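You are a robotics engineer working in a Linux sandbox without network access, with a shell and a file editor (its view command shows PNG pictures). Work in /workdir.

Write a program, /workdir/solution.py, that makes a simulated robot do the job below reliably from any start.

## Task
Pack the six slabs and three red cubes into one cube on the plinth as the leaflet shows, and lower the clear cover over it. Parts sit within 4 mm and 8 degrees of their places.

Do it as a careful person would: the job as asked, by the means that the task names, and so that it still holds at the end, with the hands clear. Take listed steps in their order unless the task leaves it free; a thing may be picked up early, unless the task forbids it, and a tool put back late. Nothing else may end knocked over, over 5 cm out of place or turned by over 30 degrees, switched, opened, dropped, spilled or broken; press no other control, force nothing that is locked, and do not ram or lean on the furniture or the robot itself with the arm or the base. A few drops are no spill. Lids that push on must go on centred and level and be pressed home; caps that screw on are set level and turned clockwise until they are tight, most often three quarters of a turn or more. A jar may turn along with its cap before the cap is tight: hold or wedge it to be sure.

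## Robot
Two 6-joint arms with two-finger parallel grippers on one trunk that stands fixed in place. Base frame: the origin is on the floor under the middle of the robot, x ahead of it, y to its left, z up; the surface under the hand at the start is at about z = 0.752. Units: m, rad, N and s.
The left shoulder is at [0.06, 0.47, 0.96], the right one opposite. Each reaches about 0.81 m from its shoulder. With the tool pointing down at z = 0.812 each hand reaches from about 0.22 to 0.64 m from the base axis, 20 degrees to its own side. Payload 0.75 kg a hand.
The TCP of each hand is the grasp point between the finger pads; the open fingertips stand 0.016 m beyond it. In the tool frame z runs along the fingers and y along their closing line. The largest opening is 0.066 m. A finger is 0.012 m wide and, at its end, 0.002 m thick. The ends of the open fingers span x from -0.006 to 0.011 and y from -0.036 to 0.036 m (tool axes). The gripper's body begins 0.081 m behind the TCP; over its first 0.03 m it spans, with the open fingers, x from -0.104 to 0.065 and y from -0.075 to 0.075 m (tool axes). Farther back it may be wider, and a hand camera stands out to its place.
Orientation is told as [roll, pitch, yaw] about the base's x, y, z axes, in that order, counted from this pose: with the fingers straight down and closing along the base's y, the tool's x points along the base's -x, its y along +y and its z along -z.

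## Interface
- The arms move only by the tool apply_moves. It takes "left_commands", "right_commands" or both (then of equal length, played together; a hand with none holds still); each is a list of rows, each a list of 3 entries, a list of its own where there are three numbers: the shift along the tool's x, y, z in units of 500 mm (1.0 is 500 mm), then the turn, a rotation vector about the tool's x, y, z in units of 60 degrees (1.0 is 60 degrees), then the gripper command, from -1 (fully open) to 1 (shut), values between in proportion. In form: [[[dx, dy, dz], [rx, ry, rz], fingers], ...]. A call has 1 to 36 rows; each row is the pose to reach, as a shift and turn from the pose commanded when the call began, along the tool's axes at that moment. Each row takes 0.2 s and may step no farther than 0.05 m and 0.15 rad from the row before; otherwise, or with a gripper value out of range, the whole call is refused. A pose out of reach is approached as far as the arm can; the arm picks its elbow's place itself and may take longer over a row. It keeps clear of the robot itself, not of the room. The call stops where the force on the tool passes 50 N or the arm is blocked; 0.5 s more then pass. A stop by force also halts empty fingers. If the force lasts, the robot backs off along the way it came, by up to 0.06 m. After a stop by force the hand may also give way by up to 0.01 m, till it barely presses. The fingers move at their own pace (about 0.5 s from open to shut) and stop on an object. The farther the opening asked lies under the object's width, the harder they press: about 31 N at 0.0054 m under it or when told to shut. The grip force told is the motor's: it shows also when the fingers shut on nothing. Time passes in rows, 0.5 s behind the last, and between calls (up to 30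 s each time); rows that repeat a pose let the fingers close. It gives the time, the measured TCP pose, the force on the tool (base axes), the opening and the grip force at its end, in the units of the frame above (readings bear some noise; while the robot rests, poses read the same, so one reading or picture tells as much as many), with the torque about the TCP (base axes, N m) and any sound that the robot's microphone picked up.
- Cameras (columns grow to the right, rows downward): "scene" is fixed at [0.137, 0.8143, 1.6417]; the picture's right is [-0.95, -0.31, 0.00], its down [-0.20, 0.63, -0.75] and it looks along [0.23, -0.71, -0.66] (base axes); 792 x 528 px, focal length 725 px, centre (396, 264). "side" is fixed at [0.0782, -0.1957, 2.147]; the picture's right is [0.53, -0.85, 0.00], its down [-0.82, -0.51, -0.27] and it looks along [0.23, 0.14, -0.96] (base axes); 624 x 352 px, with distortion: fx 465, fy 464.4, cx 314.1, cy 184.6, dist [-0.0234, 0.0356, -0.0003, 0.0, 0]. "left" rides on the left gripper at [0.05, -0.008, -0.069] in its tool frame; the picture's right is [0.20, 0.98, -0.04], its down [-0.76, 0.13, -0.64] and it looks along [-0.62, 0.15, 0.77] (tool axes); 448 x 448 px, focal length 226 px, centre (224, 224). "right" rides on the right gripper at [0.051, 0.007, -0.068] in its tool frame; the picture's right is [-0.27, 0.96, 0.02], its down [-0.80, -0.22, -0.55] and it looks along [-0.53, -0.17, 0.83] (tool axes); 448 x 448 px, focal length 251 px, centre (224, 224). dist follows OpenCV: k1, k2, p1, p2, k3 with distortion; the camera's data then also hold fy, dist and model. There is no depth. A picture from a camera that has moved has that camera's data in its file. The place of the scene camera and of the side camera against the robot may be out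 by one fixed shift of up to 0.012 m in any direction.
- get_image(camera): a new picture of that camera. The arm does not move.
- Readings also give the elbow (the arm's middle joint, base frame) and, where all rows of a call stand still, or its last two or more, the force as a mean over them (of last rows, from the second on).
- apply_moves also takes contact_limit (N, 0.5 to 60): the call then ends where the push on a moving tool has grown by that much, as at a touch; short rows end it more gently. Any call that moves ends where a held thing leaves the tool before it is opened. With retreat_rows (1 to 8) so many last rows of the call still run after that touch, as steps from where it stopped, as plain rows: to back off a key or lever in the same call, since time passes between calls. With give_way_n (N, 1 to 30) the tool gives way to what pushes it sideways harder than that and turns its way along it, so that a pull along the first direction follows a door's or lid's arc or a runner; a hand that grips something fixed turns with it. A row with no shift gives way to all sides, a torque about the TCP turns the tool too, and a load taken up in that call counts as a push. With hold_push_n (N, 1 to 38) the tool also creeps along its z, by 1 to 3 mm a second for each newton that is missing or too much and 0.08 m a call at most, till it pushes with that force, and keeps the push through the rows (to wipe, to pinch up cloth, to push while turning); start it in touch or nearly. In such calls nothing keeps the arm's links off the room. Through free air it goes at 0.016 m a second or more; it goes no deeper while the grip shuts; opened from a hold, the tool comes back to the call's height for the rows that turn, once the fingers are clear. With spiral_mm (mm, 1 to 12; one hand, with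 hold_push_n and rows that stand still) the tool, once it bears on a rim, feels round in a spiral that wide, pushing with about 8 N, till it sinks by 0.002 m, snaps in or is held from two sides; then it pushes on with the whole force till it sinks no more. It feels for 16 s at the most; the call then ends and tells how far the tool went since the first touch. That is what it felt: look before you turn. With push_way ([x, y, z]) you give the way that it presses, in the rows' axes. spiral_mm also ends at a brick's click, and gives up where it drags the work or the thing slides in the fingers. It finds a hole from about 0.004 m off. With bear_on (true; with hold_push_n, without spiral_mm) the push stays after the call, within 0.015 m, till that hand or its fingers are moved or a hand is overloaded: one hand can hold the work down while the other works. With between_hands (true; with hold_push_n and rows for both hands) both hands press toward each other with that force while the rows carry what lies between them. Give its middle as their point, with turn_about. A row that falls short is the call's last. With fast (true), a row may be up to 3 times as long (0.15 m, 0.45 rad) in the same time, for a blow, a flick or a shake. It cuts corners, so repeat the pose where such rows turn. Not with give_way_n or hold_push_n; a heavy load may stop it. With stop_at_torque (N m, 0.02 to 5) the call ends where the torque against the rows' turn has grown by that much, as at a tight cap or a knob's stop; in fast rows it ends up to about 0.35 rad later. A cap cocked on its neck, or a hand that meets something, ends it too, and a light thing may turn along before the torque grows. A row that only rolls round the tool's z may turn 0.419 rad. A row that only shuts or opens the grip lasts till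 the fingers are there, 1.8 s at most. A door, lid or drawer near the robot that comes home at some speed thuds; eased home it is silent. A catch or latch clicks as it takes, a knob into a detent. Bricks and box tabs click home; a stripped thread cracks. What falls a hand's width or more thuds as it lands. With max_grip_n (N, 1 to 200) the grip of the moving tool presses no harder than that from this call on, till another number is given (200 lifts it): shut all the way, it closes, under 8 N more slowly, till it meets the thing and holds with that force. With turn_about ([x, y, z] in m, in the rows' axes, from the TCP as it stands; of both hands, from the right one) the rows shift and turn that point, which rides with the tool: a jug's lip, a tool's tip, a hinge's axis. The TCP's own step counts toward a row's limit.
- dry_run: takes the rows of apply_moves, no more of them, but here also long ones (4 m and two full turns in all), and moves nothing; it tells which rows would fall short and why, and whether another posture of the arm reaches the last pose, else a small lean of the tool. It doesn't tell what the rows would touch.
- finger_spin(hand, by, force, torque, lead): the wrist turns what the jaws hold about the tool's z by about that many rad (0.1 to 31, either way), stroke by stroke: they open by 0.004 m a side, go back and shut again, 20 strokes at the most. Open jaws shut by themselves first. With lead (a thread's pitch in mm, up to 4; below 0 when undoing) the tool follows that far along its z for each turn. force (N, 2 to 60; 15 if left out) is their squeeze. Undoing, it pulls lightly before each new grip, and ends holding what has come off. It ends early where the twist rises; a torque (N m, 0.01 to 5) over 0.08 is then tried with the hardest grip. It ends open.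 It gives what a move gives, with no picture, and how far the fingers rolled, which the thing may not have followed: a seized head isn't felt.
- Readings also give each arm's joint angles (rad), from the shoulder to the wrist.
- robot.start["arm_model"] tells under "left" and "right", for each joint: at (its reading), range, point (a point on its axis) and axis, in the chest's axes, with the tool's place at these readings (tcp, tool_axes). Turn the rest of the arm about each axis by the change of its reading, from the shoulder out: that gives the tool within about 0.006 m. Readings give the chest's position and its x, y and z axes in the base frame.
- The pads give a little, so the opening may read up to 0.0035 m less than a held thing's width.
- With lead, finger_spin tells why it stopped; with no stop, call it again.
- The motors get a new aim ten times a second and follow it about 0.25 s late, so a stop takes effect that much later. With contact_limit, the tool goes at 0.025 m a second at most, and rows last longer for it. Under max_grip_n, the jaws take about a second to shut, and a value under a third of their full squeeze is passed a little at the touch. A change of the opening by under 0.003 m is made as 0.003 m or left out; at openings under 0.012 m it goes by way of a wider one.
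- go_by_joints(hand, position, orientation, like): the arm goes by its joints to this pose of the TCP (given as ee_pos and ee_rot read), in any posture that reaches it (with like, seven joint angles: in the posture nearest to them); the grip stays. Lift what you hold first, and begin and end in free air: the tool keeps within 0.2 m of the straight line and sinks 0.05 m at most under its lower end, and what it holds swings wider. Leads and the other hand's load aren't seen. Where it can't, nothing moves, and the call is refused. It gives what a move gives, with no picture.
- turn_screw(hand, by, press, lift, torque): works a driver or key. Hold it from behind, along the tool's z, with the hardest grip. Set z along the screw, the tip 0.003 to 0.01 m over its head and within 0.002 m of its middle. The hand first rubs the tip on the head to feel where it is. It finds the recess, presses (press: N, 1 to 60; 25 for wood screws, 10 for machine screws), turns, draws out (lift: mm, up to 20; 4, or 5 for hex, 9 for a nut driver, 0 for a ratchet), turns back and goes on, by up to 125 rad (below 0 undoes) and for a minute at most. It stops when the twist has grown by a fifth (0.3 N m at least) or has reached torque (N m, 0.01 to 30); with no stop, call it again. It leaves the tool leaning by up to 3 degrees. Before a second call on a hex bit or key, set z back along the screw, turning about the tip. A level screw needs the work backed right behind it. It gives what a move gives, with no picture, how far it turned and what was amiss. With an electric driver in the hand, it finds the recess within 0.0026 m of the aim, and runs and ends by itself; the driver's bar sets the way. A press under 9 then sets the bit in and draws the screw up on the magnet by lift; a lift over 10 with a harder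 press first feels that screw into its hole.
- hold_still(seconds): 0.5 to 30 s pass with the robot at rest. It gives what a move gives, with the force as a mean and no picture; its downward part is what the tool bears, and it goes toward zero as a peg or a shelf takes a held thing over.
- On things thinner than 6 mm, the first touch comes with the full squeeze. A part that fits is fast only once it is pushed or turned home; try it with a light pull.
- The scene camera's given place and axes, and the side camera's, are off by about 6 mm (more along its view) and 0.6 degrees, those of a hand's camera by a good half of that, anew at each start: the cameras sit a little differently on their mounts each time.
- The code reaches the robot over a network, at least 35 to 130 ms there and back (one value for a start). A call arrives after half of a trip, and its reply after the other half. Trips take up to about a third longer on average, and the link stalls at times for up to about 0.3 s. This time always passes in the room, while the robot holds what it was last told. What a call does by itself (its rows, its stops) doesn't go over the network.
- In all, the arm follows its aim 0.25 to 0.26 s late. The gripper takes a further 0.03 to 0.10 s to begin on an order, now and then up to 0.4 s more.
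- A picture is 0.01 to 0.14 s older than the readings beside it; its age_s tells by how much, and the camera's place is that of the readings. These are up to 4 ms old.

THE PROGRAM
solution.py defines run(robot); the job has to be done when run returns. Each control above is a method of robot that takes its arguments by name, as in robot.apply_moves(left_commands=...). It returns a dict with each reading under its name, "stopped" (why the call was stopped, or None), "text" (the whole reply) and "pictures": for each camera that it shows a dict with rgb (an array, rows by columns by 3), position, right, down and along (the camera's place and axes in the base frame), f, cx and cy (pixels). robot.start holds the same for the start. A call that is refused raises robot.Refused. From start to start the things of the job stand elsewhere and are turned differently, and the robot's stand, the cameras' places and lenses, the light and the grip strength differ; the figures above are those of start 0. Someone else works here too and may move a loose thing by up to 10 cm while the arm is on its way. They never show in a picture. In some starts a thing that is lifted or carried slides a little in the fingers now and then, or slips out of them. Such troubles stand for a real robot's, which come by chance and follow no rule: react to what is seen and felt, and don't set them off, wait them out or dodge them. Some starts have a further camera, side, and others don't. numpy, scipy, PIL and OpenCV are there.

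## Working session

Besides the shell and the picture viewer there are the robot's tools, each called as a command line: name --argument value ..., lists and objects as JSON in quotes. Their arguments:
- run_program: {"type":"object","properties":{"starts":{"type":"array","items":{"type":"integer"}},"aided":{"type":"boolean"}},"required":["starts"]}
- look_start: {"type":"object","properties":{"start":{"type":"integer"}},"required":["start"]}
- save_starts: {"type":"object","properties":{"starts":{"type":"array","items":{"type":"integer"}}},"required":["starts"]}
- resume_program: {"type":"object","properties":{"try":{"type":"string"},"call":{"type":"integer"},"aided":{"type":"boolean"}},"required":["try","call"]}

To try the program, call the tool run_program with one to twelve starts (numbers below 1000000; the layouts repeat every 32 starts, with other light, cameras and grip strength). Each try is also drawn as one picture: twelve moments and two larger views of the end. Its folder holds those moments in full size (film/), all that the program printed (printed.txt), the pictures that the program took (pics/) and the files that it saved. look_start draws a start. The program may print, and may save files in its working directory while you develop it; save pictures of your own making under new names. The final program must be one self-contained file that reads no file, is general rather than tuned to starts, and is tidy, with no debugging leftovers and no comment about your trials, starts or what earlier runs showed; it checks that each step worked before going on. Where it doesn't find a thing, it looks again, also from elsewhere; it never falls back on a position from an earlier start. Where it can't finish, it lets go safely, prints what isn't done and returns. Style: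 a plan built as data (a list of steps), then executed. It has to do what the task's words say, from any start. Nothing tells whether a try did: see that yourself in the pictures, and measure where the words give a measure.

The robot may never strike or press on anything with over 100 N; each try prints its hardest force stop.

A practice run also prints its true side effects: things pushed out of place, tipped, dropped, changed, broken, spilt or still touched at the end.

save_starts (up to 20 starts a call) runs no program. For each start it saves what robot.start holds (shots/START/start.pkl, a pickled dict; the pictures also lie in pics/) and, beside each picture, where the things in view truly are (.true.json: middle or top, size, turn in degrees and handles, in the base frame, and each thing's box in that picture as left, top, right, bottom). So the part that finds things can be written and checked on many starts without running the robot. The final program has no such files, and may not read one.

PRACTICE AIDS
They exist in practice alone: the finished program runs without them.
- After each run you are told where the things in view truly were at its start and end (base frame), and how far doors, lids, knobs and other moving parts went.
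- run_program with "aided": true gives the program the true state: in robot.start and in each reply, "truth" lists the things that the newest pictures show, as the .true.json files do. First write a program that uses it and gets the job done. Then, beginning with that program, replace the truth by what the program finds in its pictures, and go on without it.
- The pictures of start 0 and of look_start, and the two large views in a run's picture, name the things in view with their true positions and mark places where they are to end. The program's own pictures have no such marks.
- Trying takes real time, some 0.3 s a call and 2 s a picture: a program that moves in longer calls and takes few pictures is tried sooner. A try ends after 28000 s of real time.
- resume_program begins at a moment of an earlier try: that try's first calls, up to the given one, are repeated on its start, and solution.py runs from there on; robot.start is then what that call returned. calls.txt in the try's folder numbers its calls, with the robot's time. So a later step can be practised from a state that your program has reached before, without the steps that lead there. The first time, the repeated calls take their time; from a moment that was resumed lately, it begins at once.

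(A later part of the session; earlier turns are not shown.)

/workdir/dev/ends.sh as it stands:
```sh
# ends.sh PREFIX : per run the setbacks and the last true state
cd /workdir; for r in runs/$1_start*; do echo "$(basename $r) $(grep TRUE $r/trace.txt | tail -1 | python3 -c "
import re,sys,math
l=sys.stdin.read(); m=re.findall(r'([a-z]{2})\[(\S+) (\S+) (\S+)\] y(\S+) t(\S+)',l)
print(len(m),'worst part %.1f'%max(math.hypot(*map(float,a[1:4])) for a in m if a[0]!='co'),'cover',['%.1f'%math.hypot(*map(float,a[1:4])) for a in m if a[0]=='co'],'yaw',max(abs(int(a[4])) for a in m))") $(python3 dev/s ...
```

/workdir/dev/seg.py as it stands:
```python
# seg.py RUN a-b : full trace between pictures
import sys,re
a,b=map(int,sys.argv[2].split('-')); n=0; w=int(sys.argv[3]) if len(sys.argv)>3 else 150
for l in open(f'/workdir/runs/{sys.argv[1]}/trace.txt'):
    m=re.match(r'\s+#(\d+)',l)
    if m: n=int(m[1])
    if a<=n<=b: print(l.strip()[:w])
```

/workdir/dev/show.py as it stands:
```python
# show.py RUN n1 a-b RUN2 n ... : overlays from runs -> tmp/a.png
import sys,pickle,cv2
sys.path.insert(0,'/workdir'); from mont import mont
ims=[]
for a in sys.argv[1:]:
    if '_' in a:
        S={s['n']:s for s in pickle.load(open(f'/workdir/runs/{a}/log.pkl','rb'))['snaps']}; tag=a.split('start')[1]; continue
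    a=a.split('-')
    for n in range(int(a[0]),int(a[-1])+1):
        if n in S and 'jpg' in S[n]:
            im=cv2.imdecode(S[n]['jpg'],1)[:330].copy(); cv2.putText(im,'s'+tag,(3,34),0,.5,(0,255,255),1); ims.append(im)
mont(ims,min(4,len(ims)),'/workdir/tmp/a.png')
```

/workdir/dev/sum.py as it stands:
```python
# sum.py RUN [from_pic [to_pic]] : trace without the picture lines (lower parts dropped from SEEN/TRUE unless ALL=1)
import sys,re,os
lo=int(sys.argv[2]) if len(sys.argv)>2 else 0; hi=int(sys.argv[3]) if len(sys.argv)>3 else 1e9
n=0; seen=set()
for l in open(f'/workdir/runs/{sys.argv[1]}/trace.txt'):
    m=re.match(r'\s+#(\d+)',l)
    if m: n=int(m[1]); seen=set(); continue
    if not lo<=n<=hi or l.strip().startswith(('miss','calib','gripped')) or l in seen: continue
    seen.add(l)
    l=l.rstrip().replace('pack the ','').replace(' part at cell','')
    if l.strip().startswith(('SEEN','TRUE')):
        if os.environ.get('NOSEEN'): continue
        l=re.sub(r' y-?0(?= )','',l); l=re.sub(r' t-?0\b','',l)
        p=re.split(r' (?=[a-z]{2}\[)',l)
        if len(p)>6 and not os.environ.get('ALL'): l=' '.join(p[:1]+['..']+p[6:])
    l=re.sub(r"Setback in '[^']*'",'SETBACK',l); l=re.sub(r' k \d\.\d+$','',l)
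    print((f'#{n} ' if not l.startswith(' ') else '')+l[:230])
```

run_program --starts '[48,49,50,196,197,199]' --aided true

```text
start 48: the program ran to its end; ended at 1388 s after 987 calls; force stops 0; side effects: none; picture: runs/023_start48/film.png
truly, at the start (base frame, m): cube puzzle plinth middle [0.511, 0.015, 0.756], turned 78.0 degrees; cream slab middle [0.461, -0.149, 0.767], turned -30.0 degrees; red cube middle [0.414, 0.288, 0.767], turned -5.0 degrees; red cube middle [0.618, 0.202, 0.756], turned -143.0 degrees; green slab middle [0.534, 0.239, 0.778], turned 85.0 degrees; blue slab middle [0.401, 0.206, 0.778], turned 7.0 degrees; cream slab middle [0.462, -0.23, 0.767], turned -150.0 degrees; green slab middle [0.566, 0.14, 0.778], turned -45.0 degrees; blue slab middle [0.47, 0.217, 0.778], turned 4.0 degrees; red cube middle [0.48, 0.114, 0.756], turned 147.0 degrees; clear cover middle [0.564, -0.163, 0.803], turned 92.0 degrees; purple parts board middle [0.53, -0.165, 0.75], turned -77.0 degrees; ell-shaped cube piece middle [0.461, 0.368, 0.754], turned -67.0 degrees; purple parts board middle [0.501, 0.212, 0.75], turned -99.0 degrees; left-screw cube piece middle [0.543, 0.352, 0.763], turned 88.0 degrees; small corner cube piece middle [0.413, 0.438, 0.755], turned -84.0 degrees
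truly, at the end (base frame, m): 
done 328 460MB The cube is packed and covered.

start 49: the program ran to its end; ended at 1036 s after 740 calls; force stops 0; side effects: none; picture: runs/023_start49/film.png
truly, at the start (base frame, m): cube puzzle plinth middle [0.464, -0.036, 0.752], turned -108.0 degrees; cream slab middle [0.418, -0.152, 0.763], turned -16.0 degrees; red cube middle [0.429, 0.172, 0.763], turned -10.0 degrees; red cube middle [0.421, 0.088, 0.763], turned 81.0 degrees; green slab middle [0.586, 0.173, 0.774], turned -81.0 degrees; blue slab middle [0.527, 0.208, 0.774], turned -87.0 degrees; cream slab middle [0.416, -0.238, 0.763], turned 44.0 degrees; green slab middle [0.499, 0.171, 0.774], turned -122.0 degrees; blue slab middle [0.568, 0.091, 0.774], turned -101.0 degrees; red cube middle [0.474, 0.076, 0.763], turned -141.0 degrees; clear cover middle [0.526, -0.213, 0.8], turned 179.0 degrees; purple parts board middle [0.502, 0.146, 0.746], turned -85.0 degrees; ell-shaped cube piece middle [0.509, 0.294, 0.75], turned -130.0 degrees; small corner cube piece middle [0.47, 0.372, 0.75], turned -94.0 degrees; left-screw cube piece middle [0.569, 0.278, 0.759], turned 87.0 degrees; purple parts board middle [0.471, -0.246, 0.746], turned -117.0 degrees
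truly, at the end (base frame, m): 
done 249 370MB The cube is packed and covered.

start 50: the program ran to its end; ended at 1010 s after 720 calls; force stops 0; side effects: none; picture: runs/023_start50/film.png
truly, at the start (base frame, m): cube puzzle plinth middle [0.457, -0.012, 0.763], turned -59.0 degrees; cream slab middle [0.47, -0.158, 0.774], turned 6.0 degrees; red cube middle [0.404, 0.204, 0.774], turned 71.0 degrees; red cube middle [0.635, 0.15, 0.763], turned -8.0 degrees; green slab middle [0.509, 0.178, 0.786], turned -168.0 degrees; blue slab middle [0.469, 0.232, 0.786], turned 48.0 degrees; cream slab middle [0.493, -0.286, 0.774], turned -62.0 degrees; green slab middle [0.577, 0.257, 0.786], turned 30.0 degrees; blue slab middle [0.41, 0.134, 0.786], turned 24.0 degrees; red cube middle [0.57, 0.209, 0.774], turned 132.0 degrees; clear cover middle [0.588, -0.214, 0.813], turned -84.0 degrees; purple parts board middle [0.535, -0.207, 0.757], turned -83.0 degrees; purple parts board middle [0.494, 0.17, 0.757], turned -76.0 degrees; ell-shaped cube piece middle [0.464, 0.33, 0.761], turned -118.0 degrees; cherry puzzle frame middle [0.596, -0.396, 0.788], turned -2.0 degrees; left-screw cube piece middle [0.532, 0.316, 0.771], turned 108.0 degrees
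truly, at the end (base frame, m): cube puzzle plinth middle [0.46, -0.014, 0.763], turned -59.0 degrees; cream slab middle [0.477, -0.018, 0.783], turned -59.0 degrees; red cube middle [0.453, -0.047, 0.783], turned -59.0 degrees; red cube middle [0.469, 0.019, 0.831], turned 106.0 degrees; green slab middle [0.459, 0.013, 0.795], turned 31.0 degrees; blue slab middle [0.434, -0.016, 0.795], turned -149.0 degrees; cream slab middle [0.445, -0.01, 0.831], turned 31.0 degrees; green slab middle [0.463, -0.04, 0.819], turned 31.0 degrees; blue slab middle [0.488, -0.012, 0.819], turned 31.0 degrees; red cube middle [0.461, -0.014, 0.807], turned -149.0 degrees; clear cover middle [0.46, -0.014, 0.826], turned -59.0 degrees; small corner cube piece middle [0.41, 0.415, 0.762], turned -30.0 degrees; zigzag cube piece middle [0.424, 0.506, 0.761], turned -114.0 degrees; ell-shaped cube piece middle [0.464, 0.33, 0.761], turned -118.0 degrees; teal small triangle middle [0.394, 0.599, 0.756], turned -75.0 degrees; tee-shaped cube piece middle [0.507, 0.496, 0.761], turned 34.0 degrees
done 249 377MB The cube is packed and covered.

start 196: the program ran to its end; ended at 935 s after 658 calls; force stops 0; side effects: none; picture: runs/023_start196/film.png
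truly, at the start (base frame, m): cube puzzle plinth middle [0.454, 0.068, 0.755], turned 67.0 degrees; cream slab middle [0.422, -0.088, 0.765], turned 50.0 degrees; red cube middle [0.553, 0.284, 0.765], turned 8.0 degrees; red cube middle [0.492, 0.312, 0.765], turned 74.0 degrees; green slab middle [0.595, 0.271, 0.777], turned 105.0 degrees; blue slab middle [0.415, 0.254, 0.777], turned -3.0 degrees; cream slab middle [0.467, -0.157, 0.765], turned -117.0 degrees; green slab middle [0.596, 0.182, 0.777], turned -75.0 degrees; blue slab middle [0.509, 0.261, 0.777], turned -170.0 degrees; red cube middle [0.415, 0.199, 0.765], turned -65.0 degrees; clear cover middle [0.566, -0.164, 0.803], turned 97.0 degrees; purple parts board middle [0.519, -0.135, 0.748], turned -88.0 degrees; purple parts board middle [0.51, 0.238, 0.748], turned -103.0 degrees; ell-shaped cube piece middle [0.454, 0.403, 0.754], turned -58.0 degrees; left-screw cube piece middle [0.549, 0.366, 0.765], turned 22.0 degrees; small corner cube piece middle [0.421, 0.485, 0.754], turned -70.0 degrees
truly, at the end (base frame, m): cube puzzle plinth middle [0.427, 0.046, 0.755], turned 67.0 degrees; cream slab middle [0.433, 0.03, 0.774], turned -113.0 degrees; red cube middle [0.427, 0.045, 0.798], turned 157.0 degrees; red cube middle [0.396, 0.033, 0.774], turned 157.0 degrees; green slab middle [0.446, 0.062, 0.786], turned -23.0 degrees; blue slab middle [0.41, 0.065, 0.786], turned 157.0 degrees; cream slab middle [0.421, 0.06, 0.821], turned -23.0 degrees; green slab middle [0.408, 0.028, 0.809], turned 157.0 degrees; blue slab middle [0.444, 0.025, 0.809], turned -23.0 degrees; red cube middle [0.457, 0.057, 0.821], turned 67.0 degrees; clear cover middle [0.426, 0.044, 0.816], turned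 67.0 degrees; small corner cube piece middle [0.421, 0.485, 0.754], turned -70.0 degrees; ell-shaped cube piece middle [0.454, 0.403, 0.754], turned -58.0 degrees; zigzag cube piece middle [0.433, 0.577, 0.754], turned -104.0 degrees; code card middle [0.514, -0.491, 0.745], turned -80.0 degrees; left-screw cube piece middle [0.549, 0.366, 0.765], turned 22.0 degrees
truly, parts that move: timer dial turns from 0 (shut) to 355 (open) degrees: 0 at the start, 0 to 0 on the way, 0 at the end
done 216 340MB The cube is packed and covered.

start 197: the program ran to its end; ended at 1263 s after 836 calls; force stops 0; side effects: none; picture: runs/023_start197/film.png
truly, at the start (base frame, m): cube puzzle plinth middle [0.491, -0.054, 0.755], turned -13.0 degrees; cream slab middle [0.387, -0.199, 0.766], turned 81.0 degrees; red cube middle [0.387, 0.15, 0.766], turned -161.0 degrees; red cube middle [0.369, 0.097, 0.766], turned -58.0 degrees; green slab middle [0.553, 0.113, 0.777], turned 53.0 degrees; blue slab middle [0.455, 0.183, 0.777], turned -67.0 degrees; cream slab middle [0.387, -0.29, 0.766], turned 117.0 degrees; green slab middle [0.524, 0.042, 0.777], turned -24.0 degrees; blue slab middle [0.451, 0.123, 0.777], turned 5.0 degrees; red cube middle [0.452, 0.064, 0.766], turned 131.0 degrees; clear cover middle [0.511, -0.191, 0.803], turned 124.0 degrees; purple parts board middle [0.464, -0.239, 0.749], turned -91.0 degrees; purple parts board middle [0.468, 0.116, 0.749], turned -101.0 degrees; ell-shaped cube piece middle [0.42, 0.288, 0.763], turned -98.0 degrees; left-screw cube piece middle [0.492, 0.269, 0.762], turned 161.0 degrees; cherry puzzle frame middle [0.515, -0.445, 0.779], turned -5.0 degrees
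truly, at the end (base frame, m): cube puzzle plinth middle [0.485, -0.048, 0.755], turned -12.0 degrees; cream slab middle [0.495, -0.06, 0.774], turned -102.0 degrees; red cube middle [0.486, -0.047, 0.797], turned -12.0 degrees; red cube middle [0.459, -0.066, 0.774], turned 168.0 degrees; green slab middle [0.502, -0.027, 0.785], turned -12.0 degrees; blue slab middle [0.466, -0.032, 0.785], turned -12.0 degrees; cream slab middle [0.477, -0.035, 0.819], turned -102.0 degrees; green slab middle [0.469, -0.068, 0.808], turned 168.0 degrees; blue slab middle [0.505, -0.063, 0.808], turned 168.0 degrees; red cube middle [0.512, -0.03, 0.819], turned 78.0 degrees; clear cover middle [0.484, -0.047, 0.814], turned -102.0 degrees; zigzag cube piece middle [0.392, 0.443, 0.754], turned -45.0 degrees; small corner cube piece middle [0.38, 0.378, 0.753], turned -103.0 degrees; teal small triangle middle [0.369, 0.558, 0.748], turned -78.0 degrees; tee-shaped cube piece middle [0.471, 0.472, 0.754], turned -34.0 degrees; ell-shaped cube piece middle [0.42, 0.288, 0.763], turned -98.0 degrees
done 268 392MB The cube is packed and covered.

start 199: the program ran to its end; ended at 897 s after 660 calls; force stops 0; side effects: none; picture: runs/023_start199/film.png
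truly, at the start (base frame, m): cube puzzle plinth middle [0.465, 0.023, 0.756], turned -68.0 degrees; cream slab middle [0.431, -0.14, 0.767], turned 7.0 degrees; red cube middle [0.419, 0.286, 0.767], turned 43.0 degrees; red cube middle [0.449, 0.215, 0.767], turned -66.0 degrees; green slab middle [0.597, 0.279, 0.78], turned 56.0 degrees; blue slab middle [0.595, 0.145, 0.78], turned -179.0 degrees; cream slab middle [0.425, -0.221, 0.767], turned -26.0 degrees; green slab middle [0.499, 0.289, 0.78], turned 90.0 degrees; blue slab middle [0.501, 0.228, 0.78], turned -66.0 degrees; red cube middle [0.582, 0.222, 0.767], turned 50.0 degrees; clear cover middle [0.56, -0.157, 0.808], turned -164.0 degrees; purple parts board middle [0.505, -0.166, 0.748], turned -72.0 degrees; purple parts board middle [0.503, 0.228, 0.748], turned -88.0 degrees; ell-shaped cube piece middle [0.464, 0.391, 0.753], turned -46.0 degrees; left-screw cube piece middle [0.55, 0.358, 0.761], turned 67.0 degrees; small corner cube piece middle [0.439, 0.464, 0.752], turned -80.0 degrees
truly, at the end (base frame, m): cube puzzle plinth middle [0.451, 0.055, 0.756], turned -67.0 degrees; cream slab middle [0.436, 0.06, 0.829], turned -67.0 degrees; red cube middle [0.439, 0.021, 0.777], turned 113.0 degrees; green slab middle [0.454, 0.083, 0.79], turned -157.0 degrees; blue slab middle [0.481, 0.052, 0.816], turned -157.0 degrees; cream slab middle [0.469, 0.048, 0.777], turned -67.0 degrees; green slab middle [0.451, 0.025, 0.816], turned -157.0 degrees; blue slab middle [0.424, 0.056, 0.79], turned 23.0 degrees; red cube middle [0.466, 0.087, 0.829], turned -67.0 degrees; clear cover middle [0.453, 0.056, 0.823], turned -156.0 degrees; ell-shaped cube piece middle [0.464, 0.391, 0.753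], turned -46.0 degrees; code card middle [0.471, -0.518, 0.744], turned -82.0 degrees; cherry puzzle frame middle [0.538, -0.358, 0.779], turned -7.0 degrees; upper cherry bar middle [0.537, -0.361, 0.767], turned 38.0 degrees; lower cherry bar middle [0.537, -0.362, 0.767], turned -52.0 degrees; left-screw cube piece middle [0.55, 0.358, 0.761], turned 67.0 degrees
truly, parts that move: sliding lid of the secret box slides from 0 (shut) to 68 (open) mm: 0 at the start, 0 to 0 on the way, 0 at the end
done 232 351MB The cube is packed and covered.
```

```bash
cd /workdir && bash dev/ends.sh 023 2>&1 | cut -c1-300; grep -c TOPPLED runs/023*/trace.txt; for s in 48 49 50 197; do echo == $s; NOSEEN=1 python3 dev/sum.py 023_start$s | grep -e TOPP -e green -e blue -e 'no grip' -e SETBACK -e mess | cut -c1-110; grep SEEN runs/023_start$s/trace.txt | tail -1 | cut -c150-; done
```

```text
023_start196 10 worst part 1.4 cover ['2.3'] yaw 0 
023_start197 10 worst part 1.9 cover ['1.5'] yaw 0 #68 the green thing is no longer where it was;
023_start199 10 worst part 2.6 cover ['2.2'] yaw 1 
023_start48 10 worst part 0.8 cover ['1.4'] yaw 13 
023_start49 10 worst part 1.0 cover ['2.3'] yaw 37 
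023_start50 10 worst part 1.7 cover ['0.0'] yaw 15 
runs/023_start196/trace.txt:3
runs/023_start197/trace.txt:1
runs/023_start199/trace.txt:0
runs/023_start48/trace.txt:3
runs/023_start49/trace.txt:1
runs/023_start50/trace.txt:1
== 48
#19 STEP mess call 88
   shove left green [31.9 -3.   0. ] 5.028152012761357e-16 0.041 [ 34.   -3.2 -94. ]
  TOPPLED green [541.5 233.9 779.1]
   shove left blue [31.9  1.8  0. ] 2.6547640183882507e-17 0.041 [ 34.1   1.9 -94. ]
  TOPPLED blue [477.7 212.1 778.7]
   shove left blue [-31.7  -4.3   0. ] 3.026916193350473e-16 0.041 [-33.9  -4.6 -94. ]
  TOPPLED blue [408.0 201.5 779.0]
#81 STEP green (1, 2, 0) call 276
  no grip
  grip left green [574.1 132.5 779.6] lean 18 -18 w [21.9 35.9] cost 1.0
   hold green 1.00>1.00 [-0.8 -0.4 -0.5 -0.2 -0.5 -0.3]
#90 STEP green (1, 2, 0) call 304
  grip left green [279.5 300.5 768.9] lean 0 0 w [44.1 58.1] cost 0.1
   hold green 0.55>0.98 [ 0.2 -1.1  5.3  0.5 -0.1  0.6]
#103 STEP blue (0, 1, 0) call 341
  no grip
  grip left blue [378.2 207.9 757.0] lean 45 45 w [44.1 58.1] cost 3.0
   hold blue 1.00>1.00 [-0.  -1.3 -0.4  0.9 -0.   0.2]
#114 STEP blue (0, 1, 0) call 374
  grip left blue [313.9 269.8 768.4] lean 0 -0 w [44.1 58.1] cost 0.1
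   hold blue 0.92>0.92 [-0.2 -0.8 -0.2  0.3  0.5  0.1]
  no grip
  grip left blue [334.0 22.3 786.4] lean 0 0 w [44.1 58.1] cost 0.4
   hold blue 0.96>1.00 [ 0.6 -0.8 -0.3  0.4  0.2  0.4]
  grip right green [368.7 26.2 786.6] lean 10 -10 w [44.1 58.1] cost 1.0
   hold green 1.00>1.00 [-0.4 -1.3 -0.6  0.  -0.6  0. ]
#169 STEP green (1, 2, 0) call 534
  grip right green [281.0 -299.3 769.0] lean 10 10 w [44.1 58.1] cost 0.3
   hold green 0.91>0.91 [ 0.  -0.5 -0.4  0.9 -0.2 -0.3]
#187 STEP blue (0, 1, 0) call 581
  grip left blue [310.5 269.8 768.8] lean 10 10 w [44.1 58.1] cost 0.4
   hold blue 1.00>1.00 [ 0.1 -1.3 -0.3  0.2  0.5 -0.3]
#211 STEP green (0, 0, 1) call 648
  no grip
  grip left green [576.8 228.8 769.3] lean 45 -45 w [44.1 58.1] cost 3.3
   hold green 0.52>0.99 [-0.3 -2.   6.2  0.   0.8 -0.7]
#221 STEP green (0, 0, 1) call 679
  grip left green [310.5 270.0 770.0] lean 10 -10 w [44.1 58.1] cost 0.3
   hold green 0.99>0.99 [-0.1 -1.1 -0.2  0.1 -0.1  0. ]
#237 STEP blue (2, 0, 1) call 720
  no grip
  grip left blue [512.5 212.7 769.1] lean 45 -45 w [44.1 58.1] cost 3.0
   hold blue 0.93>0.93 [-0.2 -1.3  0.6 -0.9  0.6 -1. ]
#246 STEP blue (2, 0, 1) call 749
  grip left blue [313.5 269.4 769.8] lean 10 -10 w [44.1 58.1] cost 0.3
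   hold blue 0.99>0.99 [-0.3 -1.7 -0.2  0.2  0.5 -0.2]
.6] y-0 t0 gr[1.6 1.0 0.7] y-0 t0 bl[1.2 0.6 0.2] y-0 t0 re[1.0 0.2 0.4] y-0 t0 co[0.3 -0.6 0.2] y-0 t0
== 49
#19 STEP mess call 87
   shove left green [ 26.8 -17.5   0. ] 3.1685840217111994e-15 0.041 [ 35.4 -23.1 -90.6]
  TOPPLED green [507.8 164.8 777.2]
#63 STEP green (1, 2, 0) call 217
  grip left green [594.9 164.0 776.1] lean 18 18 w [46.1 60.1] cost 0.4
   hold green 0.67>1.00 [-2.5 -0.9  7.2  0.8 -4.   1. ]
#82 STEP blue (0, 1, 0) call 265
  grip left blue [536.3 200.4 776.5] lean 0 0 w [46.1 60.1] cost 0.0
   hold blue 1.00>1.00 [-0.  -0.9  1.5 -0.1  0.5  0. ]
#110 STEP green (0, 0, 1) call 345
  no grip
  grip right green [280.0 -180.0 753.2] lean 45 45 w [46.0 60.0] cost 3.0
  grip left green [310.0 300.0 753.2] lean 45 45 w [46.0 60.0] cost 3.2
  grip left green [537.4 143.8 764.7] lean 10 -10 w [46.0 60.0] cost 0.8
   hold green 0.99>0.99 [-0.4 -0.2 -0.2  0.5 -1.2  0.2]
#119 STEP green (0, 0, 1) call 374
  no grip
  grip left green [311.0 299.4 754.1] lean 45 45 w [46.0 60.0] cost 2.9
   hold green 1.00>1.00 [-1.  -0.8  0.7 -0.8 -2.4 -0.1]
#129 STEP green (0, 0, 1) call 405
  grip left green [339.9 300.7 765.9] lean 10 10 w [46.0 60.0] cost 0.6
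   hold green 0.98>0.98 [ 0.1 -0.2  0.  -0.4 -0.3  0. ]
#152 STEP green (0, 0, 1) call 459
   shove right green [-3.2  1.2  0. ] -0.16720119923183185 0.015 [-60.1  22.8 -76.6]
#156 STEP blue (2, 0, 1) call 476
  no grip
  grip left blue [575.3 82.0 775.9] lean 18 18 w [22.8 36.8] cost 1.4
   hold blue 1.00>1.00 [-0.  -0.6 -0.5 -0.2 -0.6 -0.4]
#168 STEP blue (2, 0, 1) call 512
  grip left blue [340.4 300.8 764.8] lean 18 -18 w [46.0 60.0] cost 1.0
   hold blue 1.00>1.00 [-0.3 -1.2 -0.  -0.3  0.9  0.5]
0.8] y0 t0 gr[1.2 0.6 0.2] y-0 t0 bl[1.6 -0.2 0.4] y-0 t0 re[0.5 -0.7 0.6] y-0 t0 co[0.6 0.5 0.2] y-0 t0
== 50
#27 STEP mess call 107
   shove left blue [-29.2 -13.2  -0. ] 9.192168918433782e-16 0.041 [-31.2 -14.1 -94. ]
  TOPPLED blue [410.0 135.4 786.5]
#81 STEP green (1, 2, 0) call 257
  grip left green [508.8 177.4 787.0] lean 0 -0 w [48.1 62.1] cost 0.2
   hold green 0.97>0.97 [ 0.2 -0.3 -0.3 -0.4  0.5 -0.4]
#97 STEP blue (0, 1, 0) call 299
  grip left blue [468.7 231.8 787.0] lean 10 10 w [48.1 62.1] cost 0.1
   hold blue 0.97>0.97 [ 0.3 -1.2 -0.7  0.6  0.2 -0. ]
#122 STEP green (0, 0, 1) call 368
  grip left green [577.6 256.1 788.1] lean 10 -10 w [48.0 62.0] cost 0.6
   hold green 0.95>0.96 [-0.1  0.8 -0.1  0.2  0.1 -0.5]
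#140 STEP blue (2, 0, 1) call 414
  no grip
  grip left blue [343.7 118.8 764.6] lean 45 45 w [48.0 62.0] cost 3.9
   hold blue 0.99>0.99 [-0.1 -1.7 -0.2 -0.2 -0.3 -0.6]
#149 STEP blue (2, 0, 1) call 442
  grip left blue [279.8 178.5 775.6] lean 0 0 w [48.0 62.0] cost 0.1
   hold blue 1.00>1.00 [ 0.2 -0.8  1.7 -0.   0.2 -0. ]
.5] y-0 t0 gr[0.4 -0.0 0.9] y-1 t1 bl[0.2 -0.1 0.5] y-1 t0 re[0.5 -0.9 0.7] y0 t1 co[-0.2 -0.0 -0.4] y0 t0
== 197
#26 STEP mess call 112
   shove left green [-25.7  19.1  -0. ] 1.1752954834768252e-15 0.041 [ 20.8 -15.4 -96.6]
  TOPPLED green [556.9 114.9 777.1]
#67 STEP green (1, 2, 0) call 233
  grip left green [508.0 137.4 762.5] lean 0 0 w [45.2 59.2] cost 0.2
#68 SETBACK: the green thing is no longer where it was
#68 STEP green (1, 2, 0) call 237
  grip left green [520.4 140.7 752.7] lean 10 -10 w [45.1 59.1] cost 0.9
   hold green 0.52>0.52 [-1.4 -0.6  0.  -0.2  0.7 -0.4]
#104 STEP green (1, 2, 0) call 352
  no grip
  grip right green [359.9 14.2 786.1] lean 19 -45 w [45.1 59.1] cost 3.0
   hold green 0.94>0.94 [ 1.3 -0.7  1.7  0.2 -0.3  0.2]
#113 STEP green (1, 2, 0) call 382
  grip right green [281.2 -150.2 765.5] lean 10 -10 w [45.1 59.1] cost 0.1
   hold green 0.99>0.99 [-0.  -1.4  0.3 -0.  -0.1 -0.2]
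#135 STEP blue (0, 1, 0) call 444
  grip left blue [458.8 182.8 775.9] lean 0 -0 w [45.1 59.1] cost 0.3
   hold blue 1.00>1.00 [-0.1 -0.9 -0.6 -0.3  0.8 -0. ]
#158 STEP green (0, 0, 1) call 514
  no grip
  grip left green [528.5 42.2 776.1] lean 18 18 w [22.4 36.4] cost 1.1
   hold green 0.99>0.99 [ 0.   0.2 -0.6 -0.4  0.1  0.2]
#167 STEP green (0, 0, 1) call 545
  grip left green [310.5 299.1 766.1] lean 10 -10 w [45.1 59.1] cost 0.3
   hold green 1.00>1.00 [-0.4 -0.3 -1.  -0.9  0.   0. ]
#188 STEP green (0, 0, 1) call 595
   shove right green [-2.7  0.7  0. ] 0.10372714259068334 0.015 [-62.1  17.2 -76.4]
#192 STEP blue (2, 0, 1) call 612
  grip left blue [455.2 122.9 776.0] lean 10 -10 w [45.1 59.1] cost 1.0
   hold blue 0.99>0.99 [-0.4 -0.1 -1.5 -0.7  0.1 -0. ]
0.8] y-0 t0 gr[0.8 0.1 0.5] y-0 t0 bl[0.4 1.4 0.7] y-1 t0 re[0.3 0.6 0.9] y-0 t0 co[-0.6 0.8 0.2] y-0 t0
```

```bash
cd /workdir && ALL=1 python3 dev/sum.py 023_start48 60 215 | grep -v hold | cut -c1-200; python3 dev/seg.py 023_start48 118-150 170; python3 dev/show.py 023_start48 100 101 102 126 127 128 129 130
```

```text
  SEEN [349.9 11.9] cr[0.4 -0.6 0.7] re[1.0 -0.5 0.2]
  TRUE [344.0 16.0] cr[0.4 0.3 -0.6] re[0.4 0.2 -0.6]
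#66 STEP red (1, 1, 1) call 238
  grip left red [487.3 107.5 756.8] lean 0 -0 w [21.9 35.9] cost 0.2
  SEEN [350.3 11.9] cr[0.5 -0.9 0.7] re[1.0 -0.8 0.1] re[-0.5 0.4 -0.0]
  TRUE [344.0 16.0] cr[0.4 0.3 -0.6] re[0.4 0.2 -0.6] re[-0.2 1.0 0.2]
#81 STEP green (1, 2, 0) call 276
  no grip
  grip left green [574.1 132.5 779.6] lean 18 -18 w [21.9 35.9] cost 1.0
#90 STEP green (1, 2, 0) call 304
  grip left green [279.5 300.5 768.9] lean 0 0 w [44.1 58.1] cost 0.1
  SEEN [351.7 10.2] cr[0.3 -1.3 0.7] re[0.8 -1.1 0.5] re[-0.7 -0.2 0.4] y1 gr[-0.3 -1.2 2.0]
  TRUE [345.0 15.0] cr[0.6 -0.7 -0.5] re[1.5 -0.5 -0.5] re[0.0 0.0 0.2] y1 gr[0.6 -0.3 0.3]
#103 STEP blue (0, 1, 0) call 341
  no grip
  grip left blue [378.2 207.9 757.0] lean 45 45 w [44.1 58.1] cost 3.0
#114 STEP blue (0, 1, 0) call 374
  grip left blue [313.9 269.8 768.4] lean 0 -0 w [44.1 58.1] cost 0.1
  SEEN [353.4 7.1] cr[0.2 -0.3 0.7] re[0.4 -0.1 0.5] re[4.8 -0.0 0.5] gr[0.2 -0.2 0.4] bl[0.1 -0.4 0.1]
  TRUE [347.0 12.0] cr[0.6 -0.7 -0.5] re[0.6 -0.8 -0.5] re[5.1 0.1 0.2] gr[0.6 -0.3 0.3] bl[0.5 -0.4 0.3]
#126 STEP red (1, 1, 1) call 409
  no grip
  grip left blue [334.0 22.3 786.4] lean 0 0 w [44.1 58.1] cost 0.4
#135 STEP red (1, 1, 1) call 438
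  grip right red [358.3 6.0 798.0] lean 0 0 w [21.9 35.9] cost 0.6
#144 STEP red (1, 1, 1) call 467
  grip right green [368.7 26.2 786.6] lean 10 -10 w [44.1 58.1] cost 1.0
#153 STEP red (1, 1, 1) call 495
  grip right red [340.9 -209.1 757.8] lean 0 0 w [21.9 35.9] cost 0.1
  SEEN [354.4 8.3] cr[0.3 -0.5 0.6] re[0.8 -0.5 0.4] re[0.1 0.4 0.1]
  TRUE [347.0 12.0] cr[0.6 -0.7 -0.5] re[0.6 -0.8 -0.5] re[5.1 0.1 0.2] gr[0.6 -0.3 0.3] bl[0.5 -0.4 0.3]
#169 STEP green (1, 2, 0) call 534
  grip right green [281.0 -299.3 769.0] lean 10 10 w [44.1 58.1] cost 0.3
  SEEN [356.2 9.0] cr[-0.8 -0.7 0.6] re[-0.3 -0.0 0.4] re[-1.0 -0.6 0.6] gr[0.6 0.6 0.2]
  TRUE [347.0 12.0] cr[0.6 -0.7 -0.5] re[0.6 -0.8 -0.5] re[5.1 0.1 0.2] gr[0.6 -0.3 0.3] bl[0.5 -0.4 0.3]
#187 STEP blue (0, 1, 0) call 581
  grip left blue [310.5 269.8 768.8] lean 10 10 w [44.1 58.1] cost 0.4
  SEEN [357.3 6.9] cr[0.2 -0.4 0.6] re[0.2 -0.2 0.4] re[1.3 -0.7 0.4] gr[0.3 0.2 0.2] bl[0.3 -0.5 0.2]
  TRUE [351.0 12.0] cr[0.8 -0.5 -0.5] re[1.0 -1.1 -0.5] re[1.2 -0.7 0.2] gr[0.2 -0.1 0.3] bl[0.4 -0.8 0.3]
#199 STEP cream (0, 1, 2) call 616
  grip right cream [465.0 -236.8 769.3] lean 10 10 w [44.1 58.1] cost 0.4
  SEEN [357.2 7.1] cr[0.3 -0.4 0.6] re[0.3 -0.0 0.4] re[1.3 -0.1 0.4] gr[0.5 0.6 0.3] bl[-0.0 -0.5 0.2] cr[0.9 -0.8 0.5]
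  TRUE [351.0 12.0] cr[0.8 -0.5 -0.5] re[0.9 -1.2 -0.5] re[1.2 -0.7 0.2] gr[0.2 -0.1 0.4] bl[0.3 -0.8 0.4]
#211 STEP green (0, 0, 1) call 648
  no grip
  grip left green [576.8 228.8 769.3] lean 45 -45 w [44.1 58.1] cost 3.3
#118 c387 l k13 gr9/9 pl4/8 cr5/9 re7/9 re9/8
#119 c389 l k13 gr8/9 pl3/9 cr5/9 re6/9 re8/9
hold blue 0.92>0.92 [-0.2 -0.8 -0.2  0.3  0.5  0.1]
#120 c391 l k13 gr7/9 pl2/9 cr5/9 re4/9 re7/9
miss [0.7 -0.3 2.4] [-0.1 0.1 0.0] held [3.9 -0.5 21.4] [-0.1 0.4]
#121 c393 l k13 gr7/9 pl1/9 cr3/9 re2/9 re8/7
miss [0.7 -0.2 0.7] [0.0 -0.1 0.1] held [3.9 -0.5 21.4] [-0.1 0.4]
#122 c395 l k13 gr7/8 pl2/9 cr4/9 re1/9 re7/8
miss [1.1 -0.6 0.1] [-0.1 0.3 -0.3] held [3.9 -0.5 21.4] [-0.1 0.4]
#123 c397 l k13 gr7/9 pl1/9 cr4/9 re1/8 re7/5
miss [1.2 -0.6 -1.1] [0.0 -0.2 0.2] held [3.9 -0.5 21.4] [-0.1 0.4]
#124 c405 l k13 bl6/8 gr10/9 pl5/9 cr6/9 re5/9 re9/5 bo0/9 | bl6/8 gr10/9 pl5/9 cr6/9 re5/9 bo0/9 | AGAIN plinth 1.00/0.75>0.87/21 | AGAIN red 0.96/0.00>1.00/5
#125 c407 l k13 bl9/9 gr10/9 pl7/9 co1/8 cr6/9 re4/9 re9/9 bo2/9
#126 c409 l k13 bl10/9 gr8/9 pl5/9 co9/7 cr5/9 cr10/9 re6/9 re9/8 bo3/9 bo6/9
SEEN [353.4 7.1] cr[0.2 -0.3 0.7] y-0 t0 re[0.4 -0.1 0.5] y0 t0 re[4.8 -0.0 0.5] y0 t0 gr[0.2 -0.2 0.4] y0 t0 bl[0.1 -0.4 0.1] y-0 t0
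TRUE [347.0 12.0] cr[0.6 -0.7 -0.5] y-0 t0 re[0.6 -0.8 -0.5] y-0 t0 re[5.1 0.1 0.2] y-0 t0 gr[0.6 -0.3 0.3] y-0 t0 bl[0.5 -0.4 0.3] y-0 t0
STEP pack the red part at cell (1, 1, 1) call 409 k 0.927
no grip
no grip
grip left blue [334.0 22.3 786.4] lean 0 0 w [44.1 58.1] cost 0.4
#127 c413 l k13 bl7/9 gr10/9 pl3/9 cr5/9 re3/9 re9/9
#128 c416 l k13 bl7/9 gr9/9 pl2/9 cr5/9 re3/9 re8/9
miss [-0.9 -0.2 0.2] [0.1 -0.1 0.1]
#129 c418 l k13 bl6/9 gr8/9 pl1/9 cr4/9 re1/8 re8/9
miss [-1.2 0.1 0.3] [0.1 -0.1 -0.0]
gripped [44.1 43.1]
#130 c422 l k13 bl1/9 gr8/9 pl6/9 co2/3 cr10/9 re9/9 re6/9 bo1/8 bo2/5 | bl1/9 gr8/9 pl6/9 cr10/9 re9/9 re6/9 bo1/8 bo2/5
#131 c424 l k13 gr8/9 pl6/9 cr10/9 re9/9 re6/9 bo1/9 bo2/5 | gr8/9 pl6/9 cr10/9 re9/9 re6/9 bo1/9
hold blue 0.96>1.00 [ 0.6 -0.8 -0.3  0.4  0.2  0.4]
#132 c426 l k13 gr8/9 pl6/9 co2/3 cr7/9 re9/9 re6/9 bo1/9 bo1/4 | gr8/9 pl6/9 cr7/9 re9/9 re6/9 bo1/9
miss [-1.2 0.6 -1.3] [-0.2 0.0 -0.0] held [2.6 -0.3 24.2] [0.2 0.4]
#133 c428 l k13 gr7/9 pl6/9 co4/2 cr4/9 re9/9 re6/9 bo0/9 bo2/5 | gr7/9 pl6/9 cr4/9 re9/9 re6/9 bo0/9
miss [-0.7 0.6 -1.3] [0.2 0.3 0.1] held [2.6 -0.3 24.2] [0.2 0.4]
#134 c436 l k13 bl10/9 bl6/9 gr8/9 pl6/9 co5/7 cr10/9 re9/9 re6/9 bo3/9 bo4/8
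#135 c438 l k13 bl10/9 bl10/9 gr8/9 re5/9 bo8/9
STEP pack the red part at cell (1, 1, 1) call 438 k 0.927
grip right red [358.3 6.0 798.0] lean 0 0 w [21.9 35.9] cost 0.6
#136 c443 r k13 gr10/9 pl7/7 cr5/9 re9/9 re7/9 bo0/9
#137 c446 r k13 gr10/9 pl6/9 cr2/9 re4/9 re7/9
miss [-0.8 0.7 0.1] [0.1 0.0 -0.1]
#138 c448 r k13 gr10/9 pl5/8 cr1/9 re6/9
miss [0.4 0.6 0.1] [0.3 0.0 -0.1]
gripped [21.9 20.9]
#139 c451 r k13 cr3/9 bo1/8
#140 c453 r k13 cr1/8 bo0/9
hold red 1.00>1.00 [ 0.3 -1.   0.4 -0.3 -0.3  0.1]
#141 c455 r k13
miss [-0.2 -0.1 -0.6] [-0.0 0.0 0.0] held [8.4 -0.4 13.2] [0.2 0.0]
#142 c457 r k13
miss [-0.7 -0.6 -1.1] [-0.1 0.1 0.1] held [8.4 -0.4 13.2] [0.2 0.0]
#143 c465 r k13 cr6/9 re10/9 bo1/9
#144 c467 r k13 co1/9 cr10/9 re10/9 bo3/9
STEP pack the red part at cell (1, 1, 1) call 467 k 0.927
grip right green [368.7 26.2 786.6] lean 10 -10 w [44.1 58.1] cost 1.0
#145 c470 r k13 bl10/9 gr7/9 gr2/9 pl4/9 cr9/9 re9/9 bo5/8
#146 c473 r k13 bl8/9 gr7/9 pl3/8 cr9/9 re8/9 bo4/8
miss [-1.1 0.0 -1.1] [-0.2 0.0 -0.1]
#147 c475 r k13 bl7/9 gr6/9 pl2/9 cr10/9 re5/9 bo4/8
miss [-0.9 0.5 -0.6] [-0.1 0.0 -0.1]
gripped [44.1 43.1]
#148 c479 r k13
#149 c481 r k13
hold green 1.00>1.00 [-0.4 -1.3 -0.6  0.  -0.6  0. ]
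#150 c483 r k13
miss [-0.7 -0.4 -1.1] [-0.0 0.2 0.1] held [7.1 -0.4 25.1] [-9.5 -0.1]
```

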